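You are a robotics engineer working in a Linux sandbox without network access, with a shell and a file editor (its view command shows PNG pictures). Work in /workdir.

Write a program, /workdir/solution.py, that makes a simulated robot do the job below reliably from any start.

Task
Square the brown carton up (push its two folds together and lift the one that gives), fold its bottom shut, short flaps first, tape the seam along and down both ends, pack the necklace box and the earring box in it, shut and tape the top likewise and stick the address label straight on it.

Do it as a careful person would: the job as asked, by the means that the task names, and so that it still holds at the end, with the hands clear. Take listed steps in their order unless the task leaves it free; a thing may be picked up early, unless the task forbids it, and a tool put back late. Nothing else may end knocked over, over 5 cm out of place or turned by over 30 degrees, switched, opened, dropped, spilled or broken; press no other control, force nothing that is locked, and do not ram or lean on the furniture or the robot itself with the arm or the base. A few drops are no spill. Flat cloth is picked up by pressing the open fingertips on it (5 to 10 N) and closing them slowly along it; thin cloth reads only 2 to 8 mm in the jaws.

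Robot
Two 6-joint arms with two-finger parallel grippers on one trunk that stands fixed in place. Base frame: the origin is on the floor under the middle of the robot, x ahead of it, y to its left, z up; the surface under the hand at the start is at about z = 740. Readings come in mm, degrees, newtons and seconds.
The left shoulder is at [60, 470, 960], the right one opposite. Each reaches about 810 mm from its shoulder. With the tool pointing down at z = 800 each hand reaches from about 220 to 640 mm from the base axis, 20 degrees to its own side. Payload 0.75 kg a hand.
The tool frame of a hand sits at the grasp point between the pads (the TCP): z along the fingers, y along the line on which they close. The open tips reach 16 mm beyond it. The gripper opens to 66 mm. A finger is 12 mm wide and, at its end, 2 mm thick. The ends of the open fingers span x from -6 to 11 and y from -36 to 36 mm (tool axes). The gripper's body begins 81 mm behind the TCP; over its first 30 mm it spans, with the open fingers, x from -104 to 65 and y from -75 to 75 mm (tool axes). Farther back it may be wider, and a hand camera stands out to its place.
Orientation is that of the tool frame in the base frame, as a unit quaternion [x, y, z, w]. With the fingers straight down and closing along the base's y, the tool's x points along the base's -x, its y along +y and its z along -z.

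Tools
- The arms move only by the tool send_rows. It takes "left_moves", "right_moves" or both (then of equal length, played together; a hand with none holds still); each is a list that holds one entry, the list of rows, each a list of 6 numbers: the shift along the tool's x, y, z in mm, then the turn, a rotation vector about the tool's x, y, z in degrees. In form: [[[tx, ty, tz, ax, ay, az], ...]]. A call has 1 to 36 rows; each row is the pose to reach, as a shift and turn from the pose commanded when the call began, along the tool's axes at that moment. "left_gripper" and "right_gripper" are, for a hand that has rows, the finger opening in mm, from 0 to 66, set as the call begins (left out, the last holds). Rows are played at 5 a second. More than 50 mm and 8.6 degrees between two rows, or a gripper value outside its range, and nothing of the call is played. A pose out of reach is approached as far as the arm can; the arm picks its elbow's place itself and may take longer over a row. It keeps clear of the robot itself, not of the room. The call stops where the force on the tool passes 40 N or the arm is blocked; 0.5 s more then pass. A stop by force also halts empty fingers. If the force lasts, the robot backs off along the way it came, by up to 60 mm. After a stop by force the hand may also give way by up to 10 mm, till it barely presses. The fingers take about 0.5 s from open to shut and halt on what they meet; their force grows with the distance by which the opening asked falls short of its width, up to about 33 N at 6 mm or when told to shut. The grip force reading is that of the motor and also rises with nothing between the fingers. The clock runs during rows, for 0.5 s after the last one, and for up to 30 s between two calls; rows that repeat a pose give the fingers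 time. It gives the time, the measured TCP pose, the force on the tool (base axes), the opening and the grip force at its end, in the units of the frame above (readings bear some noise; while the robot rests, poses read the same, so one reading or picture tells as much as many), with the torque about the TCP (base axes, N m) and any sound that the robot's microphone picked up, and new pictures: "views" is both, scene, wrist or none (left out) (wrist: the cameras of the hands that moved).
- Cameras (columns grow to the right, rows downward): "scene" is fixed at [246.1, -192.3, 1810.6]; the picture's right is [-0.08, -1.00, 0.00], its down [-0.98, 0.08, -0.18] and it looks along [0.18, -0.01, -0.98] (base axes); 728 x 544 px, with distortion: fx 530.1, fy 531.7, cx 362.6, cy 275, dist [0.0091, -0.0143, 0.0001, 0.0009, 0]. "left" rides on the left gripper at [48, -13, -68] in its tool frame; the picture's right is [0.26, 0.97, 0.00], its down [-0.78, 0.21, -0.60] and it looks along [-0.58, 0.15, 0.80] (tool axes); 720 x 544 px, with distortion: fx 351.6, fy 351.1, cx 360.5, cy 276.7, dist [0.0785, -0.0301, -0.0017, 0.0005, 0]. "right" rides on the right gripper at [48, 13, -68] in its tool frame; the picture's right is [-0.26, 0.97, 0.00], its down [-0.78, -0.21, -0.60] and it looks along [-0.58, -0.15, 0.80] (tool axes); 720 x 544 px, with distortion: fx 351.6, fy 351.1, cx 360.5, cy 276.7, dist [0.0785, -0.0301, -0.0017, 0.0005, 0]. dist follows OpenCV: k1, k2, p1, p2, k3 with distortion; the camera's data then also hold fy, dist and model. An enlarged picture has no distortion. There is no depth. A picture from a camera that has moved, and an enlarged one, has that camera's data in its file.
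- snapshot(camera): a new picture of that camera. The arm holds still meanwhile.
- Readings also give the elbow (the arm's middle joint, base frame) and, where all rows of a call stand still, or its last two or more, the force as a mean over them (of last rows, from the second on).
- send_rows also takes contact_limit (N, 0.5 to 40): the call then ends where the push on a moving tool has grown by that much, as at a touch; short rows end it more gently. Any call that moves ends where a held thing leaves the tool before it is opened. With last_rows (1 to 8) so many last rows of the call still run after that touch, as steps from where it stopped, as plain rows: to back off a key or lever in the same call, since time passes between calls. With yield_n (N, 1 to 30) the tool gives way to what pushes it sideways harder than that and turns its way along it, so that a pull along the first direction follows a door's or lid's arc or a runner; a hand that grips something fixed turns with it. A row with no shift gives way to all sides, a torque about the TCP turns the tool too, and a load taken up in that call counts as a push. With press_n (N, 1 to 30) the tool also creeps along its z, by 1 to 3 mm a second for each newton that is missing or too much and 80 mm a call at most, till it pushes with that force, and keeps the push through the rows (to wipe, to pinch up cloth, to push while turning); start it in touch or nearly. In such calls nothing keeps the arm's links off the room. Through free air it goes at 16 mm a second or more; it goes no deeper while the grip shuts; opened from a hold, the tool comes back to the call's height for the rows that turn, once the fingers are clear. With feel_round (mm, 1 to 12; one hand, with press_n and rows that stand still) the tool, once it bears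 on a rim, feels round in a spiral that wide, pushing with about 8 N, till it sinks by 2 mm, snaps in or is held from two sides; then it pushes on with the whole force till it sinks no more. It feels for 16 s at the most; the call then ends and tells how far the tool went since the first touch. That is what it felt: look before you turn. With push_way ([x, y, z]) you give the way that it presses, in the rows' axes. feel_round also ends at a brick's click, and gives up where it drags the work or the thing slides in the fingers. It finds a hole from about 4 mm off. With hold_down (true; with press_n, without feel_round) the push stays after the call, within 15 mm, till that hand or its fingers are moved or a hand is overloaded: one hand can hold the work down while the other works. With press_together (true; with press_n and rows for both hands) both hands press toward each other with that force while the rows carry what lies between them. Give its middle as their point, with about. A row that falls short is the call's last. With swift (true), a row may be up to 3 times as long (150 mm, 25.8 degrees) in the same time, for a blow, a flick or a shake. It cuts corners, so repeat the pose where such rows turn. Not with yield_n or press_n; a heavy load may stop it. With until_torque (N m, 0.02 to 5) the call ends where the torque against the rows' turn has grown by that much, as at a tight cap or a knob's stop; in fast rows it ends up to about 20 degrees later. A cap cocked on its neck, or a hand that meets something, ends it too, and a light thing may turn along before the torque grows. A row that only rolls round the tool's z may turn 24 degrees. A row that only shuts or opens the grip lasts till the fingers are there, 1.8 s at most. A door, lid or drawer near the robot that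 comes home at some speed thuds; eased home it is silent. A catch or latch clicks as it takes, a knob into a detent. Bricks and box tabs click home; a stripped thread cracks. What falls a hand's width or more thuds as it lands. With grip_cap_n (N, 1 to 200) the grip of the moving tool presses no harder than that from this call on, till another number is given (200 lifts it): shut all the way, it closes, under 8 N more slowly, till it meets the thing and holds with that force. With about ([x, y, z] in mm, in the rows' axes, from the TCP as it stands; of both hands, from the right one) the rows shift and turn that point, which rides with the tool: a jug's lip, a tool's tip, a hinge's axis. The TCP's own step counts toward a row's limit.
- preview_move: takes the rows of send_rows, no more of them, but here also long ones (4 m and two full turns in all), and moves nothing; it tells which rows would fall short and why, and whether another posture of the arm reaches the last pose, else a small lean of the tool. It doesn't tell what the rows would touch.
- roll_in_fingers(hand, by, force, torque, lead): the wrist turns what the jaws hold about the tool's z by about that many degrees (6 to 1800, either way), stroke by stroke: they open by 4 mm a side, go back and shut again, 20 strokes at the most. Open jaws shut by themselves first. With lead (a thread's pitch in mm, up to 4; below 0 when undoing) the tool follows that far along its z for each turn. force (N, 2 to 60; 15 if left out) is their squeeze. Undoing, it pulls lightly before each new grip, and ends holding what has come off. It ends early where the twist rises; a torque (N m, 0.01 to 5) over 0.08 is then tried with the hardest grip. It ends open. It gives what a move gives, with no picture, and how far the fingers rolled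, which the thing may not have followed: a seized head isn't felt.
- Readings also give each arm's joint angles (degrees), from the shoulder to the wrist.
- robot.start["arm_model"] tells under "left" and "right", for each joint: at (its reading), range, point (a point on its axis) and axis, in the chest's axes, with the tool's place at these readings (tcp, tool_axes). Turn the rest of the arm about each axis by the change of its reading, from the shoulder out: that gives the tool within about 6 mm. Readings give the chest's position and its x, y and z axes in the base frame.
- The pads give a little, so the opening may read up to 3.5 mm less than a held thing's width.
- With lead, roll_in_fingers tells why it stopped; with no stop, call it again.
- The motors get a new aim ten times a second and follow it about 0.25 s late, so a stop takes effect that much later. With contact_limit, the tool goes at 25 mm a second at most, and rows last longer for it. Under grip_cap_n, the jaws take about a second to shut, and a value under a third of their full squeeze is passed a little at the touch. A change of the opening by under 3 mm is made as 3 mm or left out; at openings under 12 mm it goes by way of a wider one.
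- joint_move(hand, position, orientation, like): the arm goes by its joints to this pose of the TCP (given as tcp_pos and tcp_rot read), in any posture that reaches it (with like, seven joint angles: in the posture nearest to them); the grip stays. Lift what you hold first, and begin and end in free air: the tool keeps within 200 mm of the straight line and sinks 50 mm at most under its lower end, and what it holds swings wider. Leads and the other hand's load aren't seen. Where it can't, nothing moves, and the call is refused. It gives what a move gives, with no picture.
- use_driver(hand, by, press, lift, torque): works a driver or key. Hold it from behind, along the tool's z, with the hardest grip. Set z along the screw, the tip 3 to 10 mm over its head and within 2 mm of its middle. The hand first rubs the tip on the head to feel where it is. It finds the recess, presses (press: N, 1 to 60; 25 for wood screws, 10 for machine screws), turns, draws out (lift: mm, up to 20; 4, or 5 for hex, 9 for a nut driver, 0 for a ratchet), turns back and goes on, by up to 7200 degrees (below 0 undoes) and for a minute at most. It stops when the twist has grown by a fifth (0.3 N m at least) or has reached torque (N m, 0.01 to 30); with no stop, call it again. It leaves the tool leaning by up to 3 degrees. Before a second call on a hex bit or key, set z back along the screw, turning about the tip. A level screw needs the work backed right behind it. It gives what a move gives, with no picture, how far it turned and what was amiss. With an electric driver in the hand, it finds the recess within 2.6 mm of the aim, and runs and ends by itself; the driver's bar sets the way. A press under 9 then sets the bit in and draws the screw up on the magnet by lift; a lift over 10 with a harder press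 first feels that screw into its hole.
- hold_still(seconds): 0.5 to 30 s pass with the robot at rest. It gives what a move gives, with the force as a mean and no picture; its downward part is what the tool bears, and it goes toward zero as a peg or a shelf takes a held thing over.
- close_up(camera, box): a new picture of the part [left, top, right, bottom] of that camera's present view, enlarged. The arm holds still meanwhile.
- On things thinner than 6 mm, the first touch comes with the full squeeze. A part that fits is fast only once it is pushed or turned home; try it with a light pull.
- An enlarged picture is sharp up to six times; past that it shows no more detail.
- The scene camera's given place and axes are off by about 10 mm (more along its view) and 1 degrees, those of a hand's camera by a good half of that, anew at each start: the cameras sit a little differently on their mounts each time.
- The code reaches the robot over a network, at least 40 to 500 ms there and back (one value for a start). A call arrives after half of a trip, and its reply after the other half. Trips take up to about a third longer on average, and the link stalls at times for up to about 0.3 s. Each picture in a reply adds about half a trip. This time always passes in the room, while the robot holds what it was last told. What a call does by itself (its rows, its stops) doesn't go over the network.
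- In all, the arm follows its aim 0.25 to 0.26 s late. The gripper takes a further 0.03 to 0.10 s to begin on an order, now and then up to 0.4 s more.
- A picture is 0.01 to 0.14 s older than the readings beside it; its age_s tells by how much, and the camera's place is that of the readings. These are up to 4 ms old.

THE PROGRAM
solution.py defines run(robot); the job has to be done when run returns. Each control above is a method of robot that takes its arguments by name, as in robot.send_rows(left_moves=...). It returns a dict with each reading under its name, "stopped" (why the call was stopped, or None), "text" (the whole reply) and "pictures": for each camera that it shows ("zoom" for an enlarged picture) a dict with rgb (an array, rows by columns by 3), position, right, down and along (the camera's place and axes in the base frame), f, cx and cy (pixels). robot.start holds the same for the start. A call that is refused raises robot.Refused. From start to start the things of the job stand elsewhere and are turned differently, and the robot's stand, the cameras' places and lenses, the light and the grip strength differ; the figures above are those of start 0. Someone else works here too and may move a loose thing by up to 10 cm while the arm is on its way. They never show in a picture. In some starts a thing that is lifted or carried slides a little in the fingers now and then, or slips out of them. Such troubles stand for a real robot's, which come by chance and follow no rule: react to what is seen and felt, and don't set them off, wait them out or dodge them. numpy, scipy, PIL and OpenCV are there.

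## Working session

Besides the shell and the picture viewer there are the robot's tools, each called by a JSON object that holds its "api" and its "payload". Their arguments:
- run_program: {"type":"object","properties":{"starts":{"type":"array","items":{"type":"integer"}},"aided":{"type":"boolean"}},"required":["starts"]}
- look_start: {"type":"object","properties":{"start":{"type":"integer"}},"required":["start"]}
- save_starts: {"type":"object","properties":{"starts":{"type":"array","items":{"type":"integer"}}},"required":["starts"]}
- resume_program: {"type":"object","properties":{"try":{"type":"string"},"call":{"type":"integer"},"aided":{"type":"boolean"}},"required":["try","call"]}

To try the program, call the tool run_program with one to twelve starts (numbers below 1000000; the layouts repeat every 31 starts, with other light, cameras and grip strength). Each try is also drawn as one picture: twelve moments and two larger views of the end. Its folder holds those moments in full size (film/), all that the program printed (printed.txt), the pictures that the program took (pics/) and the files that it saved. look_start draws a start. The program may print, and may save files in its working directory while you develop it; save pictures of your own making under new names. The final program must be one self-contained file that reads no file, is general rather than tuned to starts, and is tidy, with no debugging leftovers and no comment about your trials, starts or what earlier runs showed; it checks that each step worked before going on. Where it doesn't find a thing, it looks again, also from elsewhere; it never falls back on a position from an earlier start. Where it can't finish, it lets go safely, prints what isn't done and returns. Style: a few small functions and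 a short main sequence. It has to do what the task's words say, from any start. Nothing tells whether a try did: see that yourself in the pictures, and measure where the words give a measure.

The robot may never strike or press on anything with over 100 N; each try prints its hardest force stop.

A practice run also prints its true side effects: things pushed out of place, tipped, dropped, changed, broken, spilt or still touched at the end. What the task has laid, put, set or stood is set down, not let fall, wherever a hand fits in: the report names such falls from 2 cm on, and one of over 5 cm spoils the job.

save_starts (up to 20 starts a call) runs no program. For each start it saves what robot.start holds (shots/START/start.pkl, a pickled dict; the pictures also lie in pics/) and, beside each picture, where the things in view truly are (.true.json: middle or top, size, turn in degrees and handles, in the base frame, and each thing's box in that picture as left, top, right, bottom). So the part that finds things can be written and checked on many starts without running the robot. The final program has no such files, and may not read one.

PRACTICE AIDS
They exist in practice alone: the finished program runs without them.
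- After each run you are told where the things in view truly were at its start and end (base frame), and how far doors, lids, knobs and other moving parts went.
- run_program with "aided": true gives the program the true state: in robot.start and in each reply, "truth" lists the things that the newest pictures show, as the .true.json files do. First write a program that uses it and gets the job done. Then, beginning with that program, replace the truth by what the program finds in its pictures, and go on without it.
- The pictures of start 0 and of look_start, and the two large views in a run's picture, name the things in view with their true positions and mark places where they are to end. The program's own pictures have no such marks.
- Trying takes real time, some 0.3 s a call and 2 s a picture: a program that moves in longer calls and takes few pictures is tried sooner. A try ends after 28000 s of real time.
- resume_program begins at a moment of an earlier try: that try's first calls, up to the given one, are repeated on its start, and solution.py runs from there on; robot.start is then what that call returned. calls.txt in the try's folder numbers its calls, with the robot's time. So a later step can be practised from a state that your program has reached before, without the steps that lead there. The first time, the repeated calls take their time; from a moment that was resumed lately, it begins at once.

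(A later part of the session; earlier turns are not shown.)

```bash
cd /workdir; cat src/s8_a_carton.py
```

```text
# ---------------------------------------------------------------- where to work

SWINGS = (-12, 0, 12, 24)


def clearance(things, room):
    return gaps(skin([box for thing in things for box in thing.boxes()], 40), room).min()


def elbow_room(hand, pose, opening, room, touching=False):
    """How far a hand in the pose keeps from the room, less what it lacks in reach and in its joints' play."""
    return max((min(30, clearances(hand, q, opening, room, None, touching).min()) - lack(q[2], 30)
                - 3 * lack(min(joint_margin(q), q[4] - 10), 12) for q in postures(hand, *pose[:2])[:1]), default=-99)


def blend(thing, place, shares=(0, .33, .66, 1), lift=0):
    """The thing on its way to a place."""
    step = np.r_[place[:2] - thing.place[:2], wrap(place[2] - thing.yaw)]
    return [thing.placed(thing.place + step * share, lift) for share in shares]


def near(thing, place, within, turn):
    return norm(thing.place[:2] - place[:2]) < within and abs(wrap(thing.yaw - place[2])) < turn


def cheapest(cost, ideal, weights, *ranges):
    """The place (x, y, yaw) from the ranges with the least sum of its cost and its weighted distance from the ideal."""
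    places = np.array(list(itertools.product(*ranges)), float)
    distances, best = np.abs(places - ideal) @ weights, (np.inf, None)
    for k in np.argsort(distances):
        if distances[k] < best[0]:
            best = min(best, (distances[k] + cost(places[k]), k))
    return places[best[1]]


def choose_places(job):
    """Places for squaring the carton, for folding and taping it, for turning it over and for raising the tape gun."""
    flat, gun = job.carton, job.things['tape gun']
    job.gun_rest = gun.placed((job.front + 250, job.left_edge - 925, 0))
    stays = job.things['label feeder'].boxes() + job.gun_rest.boxes() + [job.leaflet]
    erect = flat.but(shear=90, R=np.eye(3)).resting()
    turns = somersault(erect.folded(range(4), 90), erect.place)

    def squaring(place):
        carton = flat.placed(place)
        left = min(3 * lack(min(elbow_room('left', anchor(carton, swing, 18, 0, up), 0, stays + [PLATFORM]) for up in (0, 50)), 12)
                   + 2 * overstretch('left', anchor(carton, swing, 0, 0), 52) for swing in SWINGS[:3])
        return (left + 3 * lack(elbow_room('right', notch(carton, 2, 12), 66, stays), 12) + 4 * lack(clearance([carton, sheared(carton, 135)], stays), 20)
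                + 2 * lack(anchor(carton, 0, 0, 0)[0][0], job.front + 30) + 2 * lack(place[0], job.front + 100)
                + 2 * lack(720, norm(carton.at(-150, 0, 100)[:2] - shoulder('left')[:2])))

    def working(place):
        return 3 * lack(clearance([erect.placed(place)], stays), 40) + 3 * lack(place[0], job.front + 70)

    def packing(place):
        return working(place) + 4 * lack(622, norm(place[:2] - shoulder('left')[:2]))

    def turning(place):
        steps = [step.placed(place) for step in turns[::2]]
        hands = [elbow_room(hand, spindle(step, hand, 1, 0, 20), 66 * (hand == 'right'), stays) for hand in SIDE for step in steps[::5]]
        return 3 * lack(clearance(steps, stays), 25) + 3 * lack(min(hands), 10) + 3 * lack(place[0], job.front + 55)

    def raising(place):
        return 4 * lack(clearance([gun.placed(place)], [job.leaflet]), 25) + lack(place[0], job.front + 150)

    job.squaring_place = cheapest(squaring, (465, -200, -90), (.4, .1, .6), range(405, 501, 15), range(-360, -60, 10), range(-100, -59, 10))
    if near(flat, np.array([462, -220, -88]), 150, 13) and 425 < flat.place[0] < 500 and squaring(flat.place) < 10:
        job.squaring_place = flat.place
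    job.bottom_place = cheapest(working, (395, -85, -50), (1, .7, 4), range(355, 446, 10), range(-145, -20, 10), (-58, -50))
    job.top_place = cheapest(packing, (395, -40, -50), (1, .7, 4), range(345, 446, 10), range(-100, 0, 10), (-58, -50))
    job.turning_place = cheapest(turning, (410, -90, -86), (1, .3, 3), range(365, 456, 15), range(-210, -20, 15), (-86, -78))
    job.raising_place = cheapest(raising, (470, -460, 32), (1, 1, 1), range(410, 531, 15), range(-520, -440, 20), [32])
    square, turned = flat.placed(job.squaring_place), [step.placed(job.turning_place) for step in turns]
    hands = [('left', anchor(square, 6, 10, 0), 0), ('right', notch(square, 2, 12), 66),
             ('left', spindle(turned[-1], 'left', 1, 0, 20), 0), ('right', spindle(turned[-1], 'right', 1, 0, 20), 66)]
    cartons = blend(flat, job.squaring_place)[1:] + [sheared(square, 135)] + turned
    boxes = [box for hand, pose, opening in hands for q in postures(hand, *pose[:2])[:1] for box in arm_boxes(hand, q, opening)]
    job.keep_out = ([box.grown(15) for box in boxes + [box for carton in cartons for box in carton.boxes()]]
                    + [erect.placed(place).grown(45) for place in (job.bottom_place, job.top_place, job.turning_place)])


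# ---------------------------------------------------------------- the two small boxes

def item_grip(item, height=0, lean=16):
    return item.at(-4, 0, item.half[2] - 1 + height), item.R @ aimed(0, 90 - lean)


def pick_item(job, name, leans=(16,)):
    """Take a box by its long sides. Close to the label the hand tilts away, and the box follows as the fingers shut."""
    bot = job.bot

    def gripped(item, turn, tilt):
        return item.but(centre=item.centre + Z * abs(tilt) / 5, R=item.R @ rz(turn) @ rx(tilt))

    def best(item, *tilts):
        options = {(turn, tilt, lean): [item_grip(gripped(item, turn, tilt), height, lean) for height in (70, 28, 0)]
                   for turn in (0, 180) for tilt in tilts for lean in leans}
        return Plan('left', options, 66, job.room(name), cost=lambda _, tilt, lean: (lean + abs(tilt)) / 2)

    def planner(item):
        with suppress(NoWay):
            upright = best(item, 0)
            if clearances('left', upright.joints[-1], 66, job.things['label feeder'].boxes()).min() > 2:
                return [upright]
        return [best(item, 0, 15, -15)]

    item, plan = engage(job, name, planner)
    bot.go('left', plan.poses[1])
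    bot.settle('left')
    moved = job.measure(item).seen_from(item.centre, item.R)
    if (np.abs(moved.place) > (18, 9, 6)).any():
        raise Lost(f'the {name} has moved')
    bot.go('left', plan.poses[2], speed=8)
    bot.grip('left', 0, 12)
    if abs(bot.left.opening + 1 - 2 * item.half[1]) > 5:
        raise Trouble(f'the {name} is not between the fingers')
    del job.things[name]
    bot.left.held = gripped(item, *plan.key[:2]).seen_from(*bot.left.pose)
    rise(bot, ['left'], 70)
    if bot.left.opening < 15:
        raise Dropped(f'the {name} has slid out of the fingers')


def holding(held, thing, height=0):
    """Tool pose that brings what is held to where the thing is, or above it."""
    R = thing.R @ held.R.T
    return thing.centre + Z * height - R @ held.centre, R


def set_item_down(job):
    """Stand the box that the left hand holds on a free part of the table."""
    bot, held = job.bot, job.bot.left.held
    item = held.but(centre=Z * (TABLE + held.half[2]), R=np.eye(3))
    room = job.room()
    things = [box for thing in job.things.values() for box in thing.boxes()]

    def cost(place):
        there = item.placed(place)
        corners = there.skin()
        tight = (lack(clearance([there], job.keep_out), 5) + lack(clearance([there, item.placed(place, 60)], things), 25)
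                 + lack(corners[:, 0].min(), job.front - 8) + lack(job.left_edge + 15, corners[:, 1].max()))
        return 4 * tight + 2 * lack(min(elbow_room('left', pose, 66, room, True) for pose in (item_grip(there), holding(held, there))), 8)

    item = item.placed(cheapest(cost, (job.front + 110, job.left_edge - 50, -45), (.05, .05, .02),
                                range(job.front + 20, 660, 20), range(0, job.left_edge, 15), (45, 0, -45, -90, -135)))
    plan = Plan('left', {(): [holding(held, item, height) for height in (70, 20, 0)]}, 50, room)
    travel(bot, 'left', plan.joints[0], room)
    bot.go('left', plan.poses[1])
    bot.settle('left')
    bot.go('left', plan.poses[2], speed=5)
    bot.grip('left', 66)
    bot.left.held = None
    if not near(leave(job, ['left'], item), item.place, 25, 20):
        raise Lost(f'the {item.name} does not stand where it was set')


def clear_the_way(job):
    """Move the tape gun and the small boxes aside if they lie where the carton or the hands will need room."""
    if clearance([job.things['tape gun']], job.keep_out) < 0:
        bring_gun(job, job.gun_rest.place)
    job.gun_rest = job.things['tape gun']
    for name in sorted((item.name for item in ITEMS), key=lambda name: -job.things[name].centre[1]):
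        if clearance([job.things[name]], job.keep_out) < -4:
            pick_item(job, name, (16, 32, 45))
            set_item_down(job)


def pack_item(job, name, side):
    """Lay a box in the carton beside the seam. It goes in tilted, so that the gripper clears the flaps."""
    bot = job.bot
    pick_item(job, name)
    held = bot.left.held

    def inside(carton):
        height = 2 * CARD + 1 + held.half[1] * sin(16) + held.half[2] * cos(16)
        return held.but(centre=carton.at(0, side * 29, height - TOP), R=carton.R @ rx(side * 16))

    def planner(carton):
        p, R = holding(held, inside(carton))
        poses = [(p + Z * 185, R @ ry(-14))] + [(p + Z * height, R) for height in (120, 40, 0)]
        return [Plan('left', {(): poses}, 50, job.room())]

    carton, plan = engage(job, 'carton', planner)
    bot.go('left', plan.poses[1])
    bot.settle('left')
    bot.go('left', *plan.poses[2:], speed=8)
    bot.grip('left', 60)
    bot.left.held = None
    p, R = plan.poses[-1]
    bot.go('left', (p - R[:, 2] * 15, R), plan.poses[2], plan.poses[0], speed=10)
    job.withdraw()
    find_item(job, held.placed(job.measure(carton).place))
    if name not in job.packed:
        raise Lost(f'the {name} is not in the carton')


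def shows_on_floor(job, colour):
    """Whether a fair patch of the colour is seen inside the carton."""
    carton = job.carton
    floor = carton.centre + area(-90, 90, -60, 60, 2 * CARD + 30 - TOP, 4) @ carton.R.T
    for view in (evidence.view for evidence in job.look_at(carton)):
        points = floor[in_sight(view.eye[0], floor, carton.boxes())]
        if len(points) and (view.sample(points[None], colour_maps(view.rgb)[colour]) > .8).sum() * 16 > 700:
            return True
    return False


def find_item(job, item):
    """See whether a box lies in the carton, or else where."""
    open_top = job.carton.lower[0]
    if not (open_top and shows_on_floor(job, item.colour)):
        inside = job.find(item).seen_from(job.carton.centre, job.carton.R).centre
        if not open_top or (np.abs(inside) > job.carton.half).any():
            return
    job.packed.add(item.name)
    job.things.pop(item.name, None)


# ---------------------------------------------------------------- squaring the carton and standing it up

def drag_flat(job, share=1):
    """Slide the flat carton to its place under two pressing fingertips, or as far as they reach."""
    bot, force = job.bot, 7

    def press(carton, hand, x, z, dip, roll, height=0, force=0):
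        point = np.r_[carton.at(x, 0, z)[:2], TABLE + 10 + height]
        return tip_at(point, aimed(heading(job.carton.at(x, 0, z) - shoulder(hand)), dip, roll), Z * force)

    def way(carton):
        return blend(carton, job.squaring_place, np.linspace(0, share, 4))

    def planner(carton):
        return [Plan(hand, {key: [press(carton, hand, *key, 40)] + [press(step, hand, *key) for step in way(carton)]
                            for key in itertools.product(xs, (-30, 30, -100, 100), (90, 75, 60, 50, 42), (0, 90, -90))},
                     0, job.room('carton'), cost=lambda x, z, dip, roll: (90 - dip) * (.3 if roll else .5) + abs(z) / 10)
                for hand, xs in (('left', (-150, -90, -50)), ('right', (150, 110)))]

    try:
        carton, *plans = engage(job, 'carton', planner)
    except NoWay:
        if share < .4:
            raise
        return drag_flat(job, share * .55)
    steps = way(carton)
    for part, *bearing in ((steps[:1], 2, 0), (steps[:1], 0, force), (steps[1:], 0, force), (steps[-1:], 0, 0)):
        bot.follow({plan.hand: [press(step, plan.hand, *plan.key, *bearing) for step in part] for plan in plans},
                   speed=7, turn=3)
    return leave(job, SIDE, steps[-1], height=50)


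def fold_frame(carton):
    """Middle of the lowest wall of a lying carton, on the table, and the way along it."""
    along = carton.R[:, 0]
    return np.r_[carton.centre[:2], TABLE] - along * WIDE / 2 * cos(carton.shear) + carton.R[:, 2] * 30, along


def sheared(carton, shear):
    """A lying carton at another shear, with its lowest wall where it was."""
    return carton.moved(carton.R[:, 0] * WIDE / 2 * (cos(shear) - cos(carton.shear)), np.eye(3)).but(shear=shear).resting()


def anchor(carton, swing, gap, force, height=0):
    """Left fingertips against the lower left fold. While they push, they also bear on the table."""
    origin, along = fold_frame(carton)
    way = rz(swing) @ along
    return tip_at(origin - along * (LONG / 2 + 1 + gap) + Z * (height + 1), frame(way - Z, way), Z * 4 * (force > 0) - along * force)


def notch(carton, angle, gap=0, push=0, down=0):
    """Right hand, open, with the tip of its outer finger in the right fold, which has come round by the angle."""
    origin, along = fold_frame(carton)
    outward = along * cos(angle) + Z * sin(angle)
    point = origin + along * (LONG / 2 + gap) + Z * CARD + outward * WIDE
    return tip_at(point, frame(-along * sin(27) - Z * cos(27), -along), along * push + outward * down, -33)


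def lift_fold(bot, left, right, angles, speed, most=16):
    pushes = np.interp(angles, (15, 40, 90), (most, 7, 3))
    bot.follow({'left': [left(0, max(push, 7)) for push in pushes],
                'right': [right(angle, 0, push) for angle, push in zip(angles, pushes)]}, speed=speed)


def opens(bot, left, right, first, push):
    """Push the folds together and lift the right one a little. If they don't come nearer as they should, go back."""
    bot.follow({'left': [left(14, 0, 8), left(9, .1)], 'right': [right(first, gap) for gap in (22, 6)]}, speed=6)
    bot.settle('right', .7)
    bot.follow({'left': [left(0, 4)], 'right': [right(first, 0, 1)]}, speed=3)
    bot.left.stand()
    if first > 2:
        return True
    lift_fold(bot, left, right, (2, 5, 10, 15), 4, push)
    lift_fold(bot, left, right, (22, 31), 8, push)
    if abs(norm(bot.left.pose[0] - bot.right.pose[0]) - norm(bot.left.aim[0] - bot.right.aim[0])) < 7:
        return True
    lift_fold(bot, left, right, (22, 15, 7), 8, push)
    bot.follow({'left': [left(20, 0, 8)], 'right': [right(7, 25)]}, speed=6)
    return False


def square_up(job):
    """Push the folds together and lift the right one round, well past square, since the card springs back."""
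    bot = job.bot

    def planner(carton):
        first, room = max(2, carton.shear - 5), job.room('carton')
        lefts = {(swing,): [anchor(carton, swing, 20, 0, 50), anchor(carton, swing, 9, 0)] for swing in SWINGS}
        rights = [shifted(notch(carton, first, 15), Z * 50)] + [notch(carton, angle, 15) for angle in (first, 45, 90, 140)]
        return [Plan('left', lefts, 0, room, cost=lambda swing: abs(swing) / 4 + overstretch('left', anchor(carton, swing, 0, 0), 52)),
                Plan('right', {(): rights}, 66, room)]

    def left(*how):
        return shifted(anchor(carton, *plan.key, *how), Z * bot.left.felt)

    def right(*how, height=0):
        return shifted(notch(carton, *how), Z * (bot.right.felt + height))

    carton, plan, _ = engage(job, 'carton', planner)
    first = max(2, carton.shear - 5)
    if first == 2:
        bot.feel_table('left', anchor(carton, *plan.key, 14, 0))
        bot.feel_table('right', shifted(notch(carton, 2, 15), Z * -7.8))
    if not any(opens(bot, left, partial(right, height=height), first, push) for height, push in ((0, 16), (-1.5, 18), (1.5, 20), (-3, 20))):
        raise Trouble('the carton does not open')
    lift_fold(bot, left, right, [angle for angle in range(40, 90, 10) if angle > first] + [90], 10)
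    bot.go('right', right(93, 0, 0, 12))
    bot.wait(6)
    bot.go('left', left(15, 0, 10), left(25, 0, 60), left(80, 0, 130))
    bot.go('right', *(right(angle, 0, 0, 8) for angle in range(100, 141, 10)), speed=8)
    bot.wait(5)
    bot.go('right', *(right(angle, 0, 0, (angle - 90) / 10) for angle in (130, 120, 110)), speed=8)
    bot.go('right', right(110, height=30), speed=8)
    leave(job, ['right'], *(sheared(carton, shear) for shear in (92, 66, 40, 2)), height=40)


def flap_grip(carton, side, depth, along, slant, flip):
    """Jaws on the free edge of a long flap."""
    hinge, axes = carton.flap(side, carton.upper[side])
    return carton.at(*hinge + axes @ [0, along, FLAP - depth]), carton.R @ axes @ rx(slant) @ frame(-Z, X * flip)


def move_by_flap(job, side, ways, slants):
    """Take the carton by a long flap with the right hand and move it along the best of the ways."""
    bot = job.bot

    def planner(carton):
        room, options = job.room('carton'), {}
        for way in ways(carton):
            tight = 2 * lack(clearance(way[1:-1], room[len(SURROUNDINGS):]), 20)
            for key in itertools.product((0, -20), slants, (1, -1)):
                options[(tight, way[-1], *key)] = ([flap_grip(way[0], side, -25, *key)] + [flap_grip(step, side, 11, *key) for step in way]
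                                                   + [flap_grip(way[-1], side, -30, *key)])
        return [Plan('right', options, 44, room, cost=lambda tight, *_: tight)]

    carton, plan = engage(job, 'carton', planner)
    bot.go('right', plan.poses[1], speed=8)
    bot.settle('right')
    bot.grip('right', 0)
    if not 1 < bot.right.opening < 6:
        raise Trouble('the flap is not between the fingers')
    bot.go('right', *plan.poses[2:-2], speed=12)
    bot.go('right', plan.poses[-2], speed=6)
    bot.grip('right', 30)
    bot.go('right', plan.poses[-1], speed=10)
    leave(job, ['right'], plan.key[1], height=30)


def stand_up(job):
    """Tip the lying carton onto its top flaps."""
    def ways(carton):
        for x, y in itertools.product({max(x, job.front + 70) for x in (385, 415)}, (-110, -160, -220, -280)):
            yield [step.but(R=step.R @ rx(-angle)).placed(step.place, lift).folded([1], bend) for angle, lift, bend in
                   ((0, 0, -8), (10, 55, -4), (25, 100, 0), (45, 120, 0), (65, 120, 0), (90, 100, 0), (90, 47, 0))
                   for step in blend(carton, np.array([x, y, max(carton.yaw, -88)]), [angle / 90])]

    move_by_flap(job, 1, ways, (-20, -10, 0, 10, 20))


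def carry(job, place):
    move_by_flap(job, 3, lambda carton: [[carton] + blend(carton, place, lift=22) + [carton.placed(place)]], (-10, 0, 10, 20))


# ---------------------------------------------------------------- moving the carton between two hands

def clasp(job, way, grasp, keys, openings):
    """Press on both short walls and move the carton through the poses of a way."""
    bot = job.bot

    def planner(carton):
        steps = way(carton)
        stages = [(steps[0], 20)] + [(step, 0) for step in steps] + [(steps[-1], 20)]
        rooms = [job.room('carton') + step.boxes() for step, _ in stages]
        return [Plan(hand, {key: [grasp(step, hand, *key, gap) for step, gap in stages] for key in keys[hand]},
                     openings[hand], rooms) for hand in SIDE]

    def move(part, gap, force=0, speed=6):
        bot.follow({plan.hand: [grasp(step, plan.hand, *plan.key, gap, force) for step in part] for plan in plans},
                   speed=speed, turn=4)

    carton, *plans = engage(job, 'carton', planner)
    steps, inward = way(carton), 0
    move(steps[:1], 3)
    for _ in range(4):
        move(steps[:1], -inward, 13)
        slack = np.mean([SIDE[hand] * (arm.pose[0] - arm.aim[0]) @ carton.R[:, 0] for hand, arm in bot.arms.items()])
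        if slack < 1:
            break
        inward += slack
    else:
        raise Trouble('the carton is not between the hands')
    move(steps[1:-1], -inward, 13, 9)
    move(steps[-1:], -inward, 13)
    move(steps[-1:], 0)
    move(steps[-1:], 20, speed=8)
    return steps[-1]


def on_end(carton, hand, R, z, gap, force):
    outward = -SIDE[hand] * carton.R[:, 0]
    return tip_at(carton.at(0, 0, z) + outward * (END + gap), R, outward * force)


def slide_shut(job, place):
    """Carry the carton level when its flaps give no hold."""
    def grasp(carton, hand, slant, roll, gap, force=0):
        return on_end(carton, hand, aimed(carton.yaw + 180 * (hand == 'right') + slant[0], slant[1], roll), -5, gap + 3, force)

    def way(carton):
        return [carton] + blend(carton, place, lift=20) + [carton.placed(place)]

    def move(slants):
        return clasp(job, way, grasp, {hand: list(itertools.product(slants[hand], (0, 180))) for hand in SIDE}, {'left': 0, 'right': 0})

    slants = {'left': [(-40, 35), (-14, 60), (-25, 13), (0, 10)], 'right': [(-20, 35), (0, 60), (-20, 13), (0, 10)]}
    try:
        end = move(slants)
    except NoWay:
        end = move({hand: slants[hand] + [(-45, 13), (-45, 30), (-55, 20), (-35, 50), (-20, 60)] for hand in SIDE})
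    leave(job, SIDE, end)


def somersault(carton, place):
    """The carton, standing or lying on its side, on its way till it stands upside down at a place."""
    first, way = 90 * carton.lying, -1 if carton.R[2, 1] > .7 else 1
    stages = ((20, 18), (45, 20), (70, 40), (90, 60), (110, 50), (135, 35), (160, 30), (180, 25), (180, 0))
    return [step.but(R=step.R @ rx(way * (first - angle))).resting().moved(Z * lift, np.eye(3))
            for angle, lift in ((first, 0), (first, 15)) + stages[3 * carton.lying:]
            for step in blend(carton, place, [ramp(angle, 90, 160)])]


def spindle(carton, hand, flip, roll, gap, force=0):
    """The left fingertips as a fixed point to turn about; the open right hand as a chuck that turns the carton."""
    if hand == 'left':
        return on_end(carton, hand, aimed(carton.yaw, 13, roll), -13, gap + 3, force)
    tilt = np.interp(carton.R[2, 2], (-1, -.9, .7, 1), (-10, -4, 3, 15))
    return on_end(carton, hand, carton.R @ ry(-tilt) @ frame(-X, Y * flip), -13, gap + 5 * abs(sin(tilt)), force)


def turn_over(job):
    if not job.carton.lying:
        bring_carton(job, job.turning_place)
    keys = {'left': [(1, 0), (1, 180)], 'right': [(1, 0), (-1, 0)]}
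    end = clasp(job, partial(somersault, place=job.turning_place), spindle, keys, {'left': 0, 'right': 66})
    leave(job, SIDE, *end.but(R=rz(end.yaw)).variants()[:3])


# ---------------------------------------------------------------- folding the flaps

def push_plan(job, carton, hand, side, stages, bearings, dips, room=()):
    """Closed fingertips through stages (the flap's angle; out, along and up on it), clear of the other hand's half."""
    outward = carton.R @ carton.wall(side)[1][:, 0]
    room = job.room('carton') + [Box(carton.centre - outward * 100 + Z * 200, frame(outward, Z), (260, 400, 200)), *room]
    first, last = stages[0][0], stages[-1][0]
    options = {(bearing, dip, roll): [tip_at(carton.on_flap(side, *stage), aimed(
        heading(-outward) + bearing, dip[0] + (dip[1] - dip[0]) * (stage[0] - first) / (last - first), roll)) for stage in stages]
        for bearing in bearings for dip in dips for roll in (0, 90, 180, -90)}
    return Plan(hand, options, 0, [room + carton.folded([side], stage[0]).boxes() for stage in stages])


def fold_plan(job, carton, hand, side, last, along=0, room=()):
    angles = np.linspace(min(carton.upper[side], 45), last, 8)
    stages = [(angles[0], 27, along, 55)] + [(angle, CARD / 2, along, 55) for angle in angles]
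    dips = ((45, 60), (55, 70), (60, 80)) if last > 100 else ((35, 45), (45, 55), (55, 65))
    return push_plan(job, carton, hand, side, stages, (-40, -20, 0, 20, 40, 55, 70), dips, room)


def fold_short_flaps(job):
    carton, *plans = engage(job, 'carton', lambda carton: [fold_plan(job, carton, 'left', 2, 122), fold_plan(job, carton, 'right', 0, 122)])
    push_flaps(job, plans)
    leave(job, SIDE, carton.folded(SHORT_FLAPS, 62), height=80)


def crimp(job, side):
    """Squeeze a short flap down toward its wall till the crease has set."""
    bot = job.bot

    def planner(carton):
        Q = carton.R @ rz(90 * side)
        options = {(y, lean, flip): [tip_at(carton.centre + Q @ [x, y, z], Q @ frame(-Z, X * flip) @ ry(-lean))
                                     for x, z in ((98, 109), (94, 16), (102, 16))]
                   for y in (-20, 0, 20) for lean in (0, 10, 20, -10, -20) for flip in (1, -1)}
        return [Plan('right', options, 66, job.room('carton') + carton.folded([side], None).boxes())]

    carton, plan = engage(job, 'carton', planner)
    bot.go('right', *plan.poses[1:], speed=10)
    with suppress(Dropped):
        bot.grip('right', 14)
    bot.wait(12)
    bot.grip('right', 66)
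    leave(job, ['right'], carton.folded([side], 88), height=95)


def spread_long_flaps(job):
    """Bend the long flaps outward, to make room for the gripper."""
    def planner(carton):
        return [push_plan(job, carton, hand, side, [(first, -24, 0, 105), (first, -24, 0, 58)] + [
            (angle, -10, 0, 58) for angle in np.linspace(first, -48, 4)[1:]], range(-90, 91, 30), ((55, 55), (65, 65), (75, 75)))
            for hand, side in zip(SIDE, LONG_FLAPS) for first in [carton.upper[side]]]

    carton, *plans = engage(job, 'carton', planner)
    push_flaps(job, plans)
    job.bot.follow({plan.hand: [shifted(plan.poses[-1], Z * 50 - carton.R[:, 1] * SIDE[plan.hand] * 12)] for plan in plans}, speed=10)
    leave(job, SIDE, carton.folded(LONG_FLAPS, -15), height=30)


def bear_down(job, force):
    """Have the left hand press on the carton where it is, and stay there."""
    p, R = job.bot.left.aim
    job.bot.go('left', (p, R, wrench(Z * force, R @ [4, 0, 16])), speed=4)
    job.bot.left.busy = True


def seam_plan(job, carton):
    """The open left hand comes in over the flap that has sprung up and lands astride the seam, clear of the gun's way."""
    carton = carton.folded(range(4), 90)
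    room = job.room('carton') + carton.boxes() + gun_room(carton, (15, 66, 25), (15, 110, 25))
    return Plan('left', {(bearing, dip, roll): [tip_at(carton.at(-70, y, TOP + z), aimed(carton.yaw + bearing, dip, roll))
                                                for y, z in ((16, 77), (16, 47), (8, 22), (0, 0))]
                         for bearing in (0, -15, -30) for dip in (38, 45, 52, 60) for roll in (0, 180)}, 66, room)


def shut_long_flaps(job):
    """Fold both long flaps and leave the right hand on its own."""
    def planner(carton):
        return [fold_plan(job, carton, 'left', 1, 92), fold_plan(job, carton, 'right', 3, 92, 12, seam_plan(job, carton).boxes())]

    carton, *plans = engage(job, 'carton', planner)
    push_flaps(job, plans)
    job.bot.right.busy = True
    rise(job.bot, ['left'], 80)
    job.things['carton'] = carton.folded([0, 2, 3], 90).folded([1], 45)


def hold_flaps(job):
    """Leave the left hand holding both long flaps shut."""
    bot = job.bot
    carton, plan = engage(job, 'carton', lambda carton: [seam_plan(job, carton)])
    bot.go('left', *plan.poses[1:], speed=8)
    bear_down(job, 13)
    hands, bot.right.busy = ['right'] * bot.right.busy, False
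    if not leave(job, hands, carton.folded(range(4), 90), height=80).shut:
        raise Trouble('the long flaps do not stay shut under the hand')
```

```bash
cd /workdir; cat src/s2_robot.py; cat src/dv_run.py
```

```text
# ---------------------------------------------------------------- moving and looking

class Arm:
    """An arm in true poses: its readings and commands are corrected for its offsets and footing, for sag and friction."""

    def __init__(self, hand):
        self.hand, self.command = hand, None
        self.offsets, self.bias, self.way, self.load = np.zeros((4, 6))
        self.mount, self.footing = np.zeros((2, 5))
        self.held, self.busy, self.felt = None, False, 0

    def read(self, reply):
        hand = self.hand
        self.told = np.array(reply[hand + '_tcp_pos']), Rotation.from_quat(reply[hand + '_tcp_rot']).as_matrix()
        coarse = np.delete(np.array(reply[hand + '_joint angles'], float), 2)
        fine = inverse(hand, self.told, coarse)
        self.raw = fine if fine is not None and np.abs(fine - coarse).max() < 1 else coarse
        self.q = on_footing(hand, self.raw + self.offsets, self.footing)
        self.opening = reply[hand + '_opening']

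    @property
    def pose(self):
        return forward(self.hand, self.q)

    @property
    def aim(self):
        return forward(self.hand, self.goal)

    def cargo(self):
        """What it holds, as boxes in the tool's frame."""
        return self.held.boxes() if self.held else []

    def stand(self):
        """Stop pushing against the friction in shoulder and elbow, which reads as a force on the tool."""
        self.way[1:3] = 0

    def order(self, q, load=np.zeros(6)):
        """Make q the goal and give the pose to command for it."""
        self.way = np.clip(self.way + (q - self.goal) / .15, -1, 1)
        self.goal, self.load = q, load
        if self.held:
            load = load + wrench(-Z * self.held.weight, self.aim[1] @ self.held.at(*self.held.middle))
        raw = on_footing(self.hand, q, -self.footing) - self.offsets
        return forward(self.hand, raw + joint_lag(self.hand, q, self.way, load) + self.bias)


class Bot:
    """Both arms, the cameras and the microphone."""

    def __init__(self, robot):
        self.robot, self.sounds, self.scene_error, self.whole_views, self.at_rest = robot, [], np.zeros(6), {}, True
        self.arms = {hand: Arm(hand) for hand in SIDE}
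        self.left, self.right = self.arms.values()
        for arm in self.arms.values():
            arm.read(robot.start)

    def call(self, control, **arguments):
        try:
            reply = getattr(self.robot, control)(**arguments)
        except self.robot.Refused as refusal:
            raise NoWay(f'{control} was refused: {refusal}') from None
        self.at_rest = control not in ('send_rows', 'joint_move')
        if 'left_tcp_pos' in reply:
            for arm in self.arms.values():
                arm.read(reply)
        self.sounds += (reply.get('heard') or '').replace(',', ' ').split()
        return reply

    def jump(self, hand, q=None):
        """Go to q by the joints, or stay. Afterwards the commanded pose is known."""
        arm = self.arms[hand]
        arm.goal, arm.bias = arm.q, np.zeros(6)
        q = arm.q if q is None else q
        p, R = arm.command = arm.order(q)
        try:
            self.call('joint_move', hand=hand, position=p.tolist(), like=np.insert(q - arm.offsets, 2, 0).tolist(),
                      orientation=Rotation.from_matrix(R).as_quat().tolist())
        except NoWay:
            arm.goal, arm.command = arm.q, arm.told

    def play(self, commands, grips=None, **options):
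        """Send commanded poses, a list for each hand that moves, in rows that the robot accepts."""
        rows = {hand: [self.arms[hand].command] for hand in commands}
        for step in zip(*commands.values()):
            pairs = [(row[-1], pose) for row, pose in zip(rows.values(), step)]
            parts = 1 + int(max(max(norm(a[0] - b[0]) / 48, angle_between(a[1], b[1]) / 8.2) for a, b in pairs))
            for row, (a, b) in zip(rows.values(), pairs):
                row += [between(a, b, (k + 1) / parts) for k in range(parts)]
        for first in range(1, max(map(len, rows.values()), default=0), 36):
            arguments = {hand + '_gripper': opening for hand, opening in (grips or {}).items()}
            for hand, row in rows.items():
                (p0, R0), poses = self.arms[hand].command, row[first:first + 36]
                arguments[hand + '_moves'] = [[[*R0.T @ (p - p0), *np.degrees(turn_between(R0, R))] for p, R in poses]]
            try:
                stop = self.call('send_rows', **arguments, **options)['stopped']
            except NoWay as refusal:
                stop = str(refusal)
            if stop:
                for hand in SIDE:
                    self.jump(hand)
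                raise (Dropped if 'left the tool' in stop else Trouble)(stop.split(';')[0])
            for hand, row in rows.items():
                self.arms[hand].command = row[first:first + 36][-1]

    def follow(self, paths, speed=20, turn=5):
        """Move straight through poses, at so many mm and degrees a row. A pose's third part is its expected load."""
        last = {hand: (*self.arms[hand].aim, self.arms[hand].load, self.arms[hand].goal) for hand in paths}
        steps = {hand: [] for hand in paths}
        for stage in zip(*paths.values()):
            pairs = [(last[hand], (*pose, np.zeros(6))[:3]) for hand, pose in zip(paths, stage)]
            parts = max(max(norm(a[0] - b[0]) / speed, angle_between(a[1], b[1]) / turn, norm(a[2] - b[2]) / 2)
                        for a, b in pairs)
            for hand, (a, b) in zip(paths, pairs):
                q = a[3]
                for t in np.linspace(0, 1, int(parts) + 2)[1:]:
                    q = inverse(hand, between(a, b, t), q)
                    if q is None or (q < LOWEST).any() or (q > HIGHEST).any():
                        raise NoWay(f'the {hand} hand does not reach {b[0].round()}')
                    steps[hand].append((q, a[2] + (b[2] - a[2]) * t))
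                last[hand] = (*b, q)
        self.play({hand: [self.arms[hand].order(*step) for step in way] for hand, way in steps.items()})

    def go(self, hand, *poses, **pace):
        self.follow({hand: poses}, **pace)

    def swing(self, goals, grips=None):
        """Move each hand's joints evenly to its goal."""
        rows = 1
        for hand, q in goals.items():
            poses = [forward(hand, step) for step in np.linspace(self.arms[hand].goal, q, 13)]
            rows = max(rows, *(12 * max(norm(a[0] - b[0]) / 34, angle_between(a[1], b[1]) / 6.5)
                               for a, b in zip(poses, poses[1:])))
        ways = {hand: [*np.linspace(self.arms[hand].goal, q, int(rows) + 2)[1:], q] for hand, q in goals.items()}
        self.play({hand: [self.arms[hand].order(q) for q in way] for hand, way in ways.items()}, grips)

    def grip(self, hand, opening, force=200):
        arm = self.arms[hand]
        self.play({hand: [arm.command] * 2}, {hand: opening}, **({'grip_cap_n': force} if opening < arm.opening else {}))

    def wait(self, seconds):
        self.call('hold_still', seconds=seconds)

    def settle(self, hand, within=1.2):
        """In free air, take out what the joints still lack of their goal."""
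        arm = self.arms[hand]
        for _ in range(3):
            miss = arm.goal - arm.q
            if norm(arm.aim[0] - arm.pose[0]) < within and np.abs(miss).max() < .6:
                return
            large = np.abs(miss) > .06
            arm.bias = arm.bias + np.where(large & (miss * arm.way > 0), miss * .9, 0)
            arm.way = np.where(large, np.sign(miss), arm.way)
            self.play({hand: [arm.order(arm.goal, arm.load)] * 2})

    def feel_table(self, hand, pose):
        """Lower a hand onto the table, which it ought to touch in the pose, and note by how much that is off."""
        arm = self.arms[hand]
        for height in np.arange(7, -25, -2.5):
            before = arm.pose[0][2]
            self.go(hand, shifted(pose, Z * height), speed=4)
            arm.felt = arm.pose[0][2] - pose[0][2]
            if arm.felt - height > 4.5 and before - arm.pose[0][2] < 1.2:
                return self.go(hand, shifted(pose, Z * (arm.felt + 8)), speed=6)
        raise Trouble('the table is not felt')

    def view(self, camera='scene', box=None):
        """A picture, taken once the soft arms have come to rest."""
        if not self.at_rest:
            self.wait(1)
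        if box is None:
            picture = self.call('snapshot', camera=camera)['pictures'][camera]
        else:
            picture = self.call('close_up', camera=camera, box=[int(v) for v in box])['pictures']['zoom']
        arm = self.arms.get(camera)
        view = View(picture, camera, arm and arm.raw)
        view.eye = view.corrected(arm.mount, arm.offsets, arm.footing) if arm else view.corrected(self.scene_error)
        view.arms = {hand: (arm.q, arm.opening) for hand, arm in self.arms.items()}
        if box is None:
            self.whole_views[camera] = view
        return view


class View:
    """A picture, freed of distortion, and its camera. The eye is the camera's true place and axes."""

    def __init__(self, picture, camera, q):
        self.camera, self.q = camera, q
        self.K = np.array([[picture['f'], 0, picture['cx']], [0, picture.get('fy', picture['f']), picture['cy']], Z])
        self.rgb = cv2.undistort(picture['rgb'], self.K, np.array(picture.get('dist', np.zeros(5)), float))
        self.size = np.array(self.rgb.shape[1::-1])
        axes = Rotation.from_matrix(np.column_stack([picture[k] for k in ('right', 'down', 'along')])).as_matrix()
        self.eye = self.told = np.array(picture['position'], float), axes

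    def corrected(self, mount, offsets=None, footing=None):
        place, axes = self.told
        if self.q is None:
            return place + mount[:3], Rotation.from_rotvec(np.radians(mount[3:])).as_matrix() @ axes
        (p0, R0), (p1, R1) = forward(self.camera, self.q), stood(self.camera, forward(self.camera, self.q + offsets), footing)
        return p1 + R1 @ (R0.T @ (place - p0) + mount[:3]), R1 @ rx(mount[3]) @ ry(mount[4]) @ R0.T @ axes

    def pixels(self, points, eye=None):
        place, axes = eye or self.eye
        seen = (np.asarray(points, float) - place) @ axes @ self.K.T
        return np.clip(seen[..., :2] / np.maximum(seen[..., 2:], 1e-3), -1e4, 1e4)

    def rays(self, pixels, eye=None):
        return np.column_stack([pixels, np.ones(len(pixels))]) @ np.linalg.inv(self.K).T @ (eye or self.eye)[1].T

    def on_plane(self, pixels, point, normal=Z, eye=None):
        place, rays = (eye or self.eye)[0], self.rays(pixels, eye)
        return place + rays * ((point - place) @ normal / (rays @ normal))[:, None]

    def sample(self, points, image=None):
        """The picture, or a map of its size, at a grid of points in the room."""
        return cv2.remap(self.rgb if image is None else image, self.pixels(points).astype(np.float32), None, cv2.INTER_LINEAR)

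    def box_round(self, points):
        uv = self.pixels(points)
        return np.r_[np.clip(uv.min(0), 0, self.size - 40), np.clip(uv.max(0), 40, self.size)]


# ---- DEV RUNNER
import sys
def freeze(o):
    if isinstance(o, (Box, Arm, View)): return {'__c': type(o).__name__, 'v': {k: freeze(v) for k, v in vars(o).items() if k != 'rgb'}}
    if isinstance(o, dict): return {k: freeze(v) for k, v in o.items()}
    if isinstance(o, list): return [freeze(v) for v in o]
    return copy.deepcopy(o)
def thaw(o):
    if isinstance(o, dict) and '__c' in o:
        c = globals()[o['__c']]; n = c.__new__(c); vars(n).update(thaw(o['v'])); return n
    if isinstance(o, dict): return {k: thaw(v) for k, v in o.items()}
    if isinstance(o, list): return [thaw(v) for v in o]
    return o
CPS = {}
def checkpoint(job, name):
    log = job.bot.robot
    CPS[log.n] = (log.step, name, freeze({k: v for k, v in vars(job).items() if k != 'bot'}), freeze({k: v for k, v in vars(job.bot).items() if k not in ('robot', 'left', 'right')}))
def restore(job, run, call):
    cps = pickle.load(open(f'/workdir/runs/{run}/cps.pkl', 'rb')); step, name, j, b = cps[max(k for k in cps if k <= call)]
    vars(job).update(thaw(j)); vars(job.bot).update(thaw(b)); job.bot.left, job.bot.right = job.bot.arms.values()
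    log = job.bot.robot; log.n = call
    r = log.start if 'left_tcp_pos' in log.start else log.hold_still(seconds=.5)
    job.bot.at_rest = True
    for a in job.bot.arms.values():
        if not hasattr(a, 'footing'): a.footing = np.zeros(5)
        a.read(r)
    if call not in cps:
        for h in SIDE: job.bot.jump(h)
    return step
TNAME = {'label': 'address label', 'label feeder': 'address label', 'tape gun': 'red tape gun', 'carton': 'brown carton'}
def versus(thing, T):
    t = T.get(TNAME.get(thing.name, thing.name))
    if thing.name != 'carton':
        if t is None: return 'no truth'
        d = thing.place-np.r_[t['centre'][:2], t['yaw']+90*(thing.name != 'tape gun')]; d[2] = wrap(d[2], 180)
        return f'err {d}' + (f" tilt {t['tilt']}" if t['tilt'] else '')
    walls = [thing.at(*thing.wall(s)[0]) for s in range(4)]
    ds = [min((walls[s]-T[n]['centre'] for s in ss), key=norm) for n, ss in (('brown carton', (1, 3)), ('back wall', (1, 3)), ('left wall', (0, 2)), ('right wall', (0, 2))) if n in T]
    up = ['-']*4
    for n, f in T.items():
        if n.endswith('flap'):
            s, e = min(((s, e) for s in range(4) for e in (1, -1)), key=lambda k: norm(thing.at(*thing.flap(k[0], 0, k[1])[0])-f['pivot']))
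            if e == 1: up[s] = round(f['now'])
    return (f"err {np.mean(ds, 0) if ds else ''} yaw {wrap(thing.yaw-t['yaw'], 180) if t else 99:.1f} tilt {t and t['tilt']} shear {thing.shear}/{T.get('left wall', {}).get('now')}"
            f" flaps {[a if a is None else round(a) for a in thing.upper]}/{up}").replace("'", '')
def callers(skip=2):
    f = sys._getframe(skip); out = []
    while f and f.f_code.co_name != 'run':
        if f.f_code.co_name not in ('<lambda>', 'planner', '<listcomp>', 'wrapped', 'until', 'attempt'): out.append(f.f_code.co_name)
        f = f.f_back
    return out
LOG = []
def note(log, *words): LOG.append(f'{log.n} {log.t:.0f}s '+' '.join(str(w) for w in words))
_judge, _measure, _plan, _best_fit = judge, Job.measure, Plan.__init__, best_fit
FITS = []; MOVED = {}
def judge(evidences, sketch, place):
    global JUDGED; JUDGED = _judge(evidences, sketch, place); return JUDGED
def best_fit(evidences, guesses, reach, turn):
    r = _best_fit(evidences, guesses, reach, turn); FITS.append(([e.view.index for e in evidences], freeze(list(guesses)), freeze(r), reach, turn, callers())); return r
def _logged_measure(self, *guesses):
    log = self.bot.robot; first = len(log.views)
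    try: return _measure(self, *guesses)
    finally:
        T = {}
        for v in log.views[first:]: T.update(v['truth'])
        th = thaw(FITS[-1][2])
        note(log, f'  F{len(FITS)-1}', '<'.join(callers()[:2]), th.name[:6], th.place.round(), 'q%.2f s%.1f' % JUDGED, ''.join(v['camera'][0] for v in log.views[first:]), versus(th, T))
        for o in self.things.values():
            t = T.get(TNAME.get(o.name, o.name))
            if t and o.name not in ('carton', 'label feeder', th.name) and norm(o.centre[:2]-t['centre'][:2]) > 18 and MOVED.get(o.name) != t['centre']:
                MOVED[o.name] = t['centre']; note(log, '  MOVED', o.name, o.place, t['centre'], t['yaw'], t['tilt'])
Job.measure = _logged_measure
def _logged_plan(self, *a, **k):
    _plan(self, *a, **k)
    note(THE_LOG, '    plan', next(c for c in callers() if c not in ('engage', 'push_plan', 'fold_plan')), self.hand[0], round(self.score), str(tuple(np.round(x).astype(int).tolist() for x in self.key if not isinstance(x, Box))).replace(' ', ''))
Plan.__init__ = _logged_plan
def wrapped(name):
    f = globals()[name]
    def wrapped(job, *a, **k):
        checkpoint(job, name); note(job.bot.robot, name.upper(), *[x for x in a if isinstance(x, (int, str))]); return f(job, *a, **k)
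    wrapped.__name__ = name; globals()[name] = wrapped
for _n in 'drag_flat square_up stand_up carry slide_shut turn_over fold_short_flaps crimp spread_long_flaps shut_long_flaps hold_flaps drag_gun flip_gun pick_item set_item_down tape_far_half tape_near_half put_gun_down bare_ends peel_label lay_label press_label recover'.split(): wrapped(_n)
_roll = roll
def roll(job, *s, **k):
    r = _roll(job, *s, **k)
    if any(len(x) > 4 for x in s): note(job.bot.robot, '    roll', s[-1][:2], 'rips', r, 'e', job.carton.R.T@(job.bot.right.pose[0]-job.bot.right.aim[0]), 'op', job.bot.right.opening)
    return r
_seat = see_gun_seat
def see_gun_seat(job):
    log = job.bot.robot; arm = job.bot.right
    try: _seat(job)
    finally:
        t = log.truth.get('red tape gun'); g = arm.held.moved(*arm.pose); d = arm.held.seen_from(GUN_HELD.centre, GUN_HELD.R)
        note(log, '  seat', d.centre, 'turn %.1f' % heading(d.R[[0, 2], 0]), 'q%.2f s%.1f' % JUDGED, t and f"err in gun {g.R.T@(g.centre-t['centre'])} truth {t['yaw']} {t['tilt']} {t['foot_top_z']}")
        FITS[-1] = (FITS[-1][0], freeze([GUN_HELD.moved(*arm.pose)]), freeze(g), 0, 0, ['seat']); LOG[-1] += f' F{len(FITS)-1}'
_taped, _packed, _attempt, _settle = is_taped, find_item, attempt, Bot.settle
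def is_taped(carton, views, middle, along):
    r = _taped(carton, views, middle, along); note(THE_LOG, '    taped', middle, r, 'view', views[-1].index); return r
def find_item(job, item):
    _packed(job, item); log = job.bot.robot; t = log.truth.get(item.name)
    note(log, '    packed', item.name, item.name in job.packed, t and (job.carton.R.T@(t['centre']-job.carton.centre), round(wrap(t['yaw']+90-job.carton.yaw, 180)), t['tilt']))
def settle(self, hand, *a):
    _settle(self, hand, *a); arm = self.arms[hand]
    if isinstance(arm.held, Label):
        l = arm.held.moved(*arm.pose); THE_JOB.look_at(l); t = self.robot.truth.get('address label')
        note(self.robot, '    label at', l.centre, round(l.yaw), 'view', len(self.robot.views)-1, t and (t['centre'], t['yaw'], t['tilt'], t['foot_top_z']))
Bot.settle = settle
def loud(f):
    def wrapped(job):
        try: return f(job)
        except Exception as e:
            log = job.bot.robot; where = [f'{x.name}:{x.lineno}' for x in traceback.extract_tb(e.__traceback__) if x.name not in ('wrapped', '<lambda>', 'until')]
            note(log, 'TROUBLE', repr(e), where); print(f'  call {log.n}', [w.split(':')[0] for w in where][-4:])
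            if not isinstance(e, Trouble): traceback.print_exc()
            for cam in ('scene', 'left', 'right'): job.bot.view(cam)
            note(log, '  views', len(log.views)-3, {k: (t['centre'], t['yaw'], t['tilt']) for k, t in getattr(log, 'last', {}).items() if k in ('red tape gun', 'necklace box', 'earring box', 'brown carton')})
            raise
    return wrapped
recover = loud(recover)
def run(robot):
    global THE_LOG, THE_JOB
    log = THE_LOG = Log(robot); job = THE_JOB = Job(log); first = restore(job, *RESUME) if RESUME else 0; t0 = time.time()
    try:
        for log.step in range(first, LAST):
            what, step = STEPS[log.step]; log.tag = what; checkpoint(job, what); note(log, '==', log.step, what)
            attempt(job, loud(step), 1+RECOVER)
            if log.step == 0: note(log, 'edges', job.front, job.left_edge)
        checkpoint(job, 'end'); print('ALL STEPS RAN')
    except Exception as e:
        print('FAILED', log.step, what, repr(e))
    finally:
        import resource
        print('calls', log.n, 'robot s', round(log.t), 'real s', round(time.time()-t0), 'cpu', round(time.process_time()), 'MB', resource.getrusage(0).ru_maxrss//1024)
        dump_views(log); pickle.dump(CPS, open('cps.pkl', 'wb')); pickle.dump(FITS, open('fits.pkl', 'wb')); open('log.txt', 'w').write('\n'.join(LOG)+'\n')
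```

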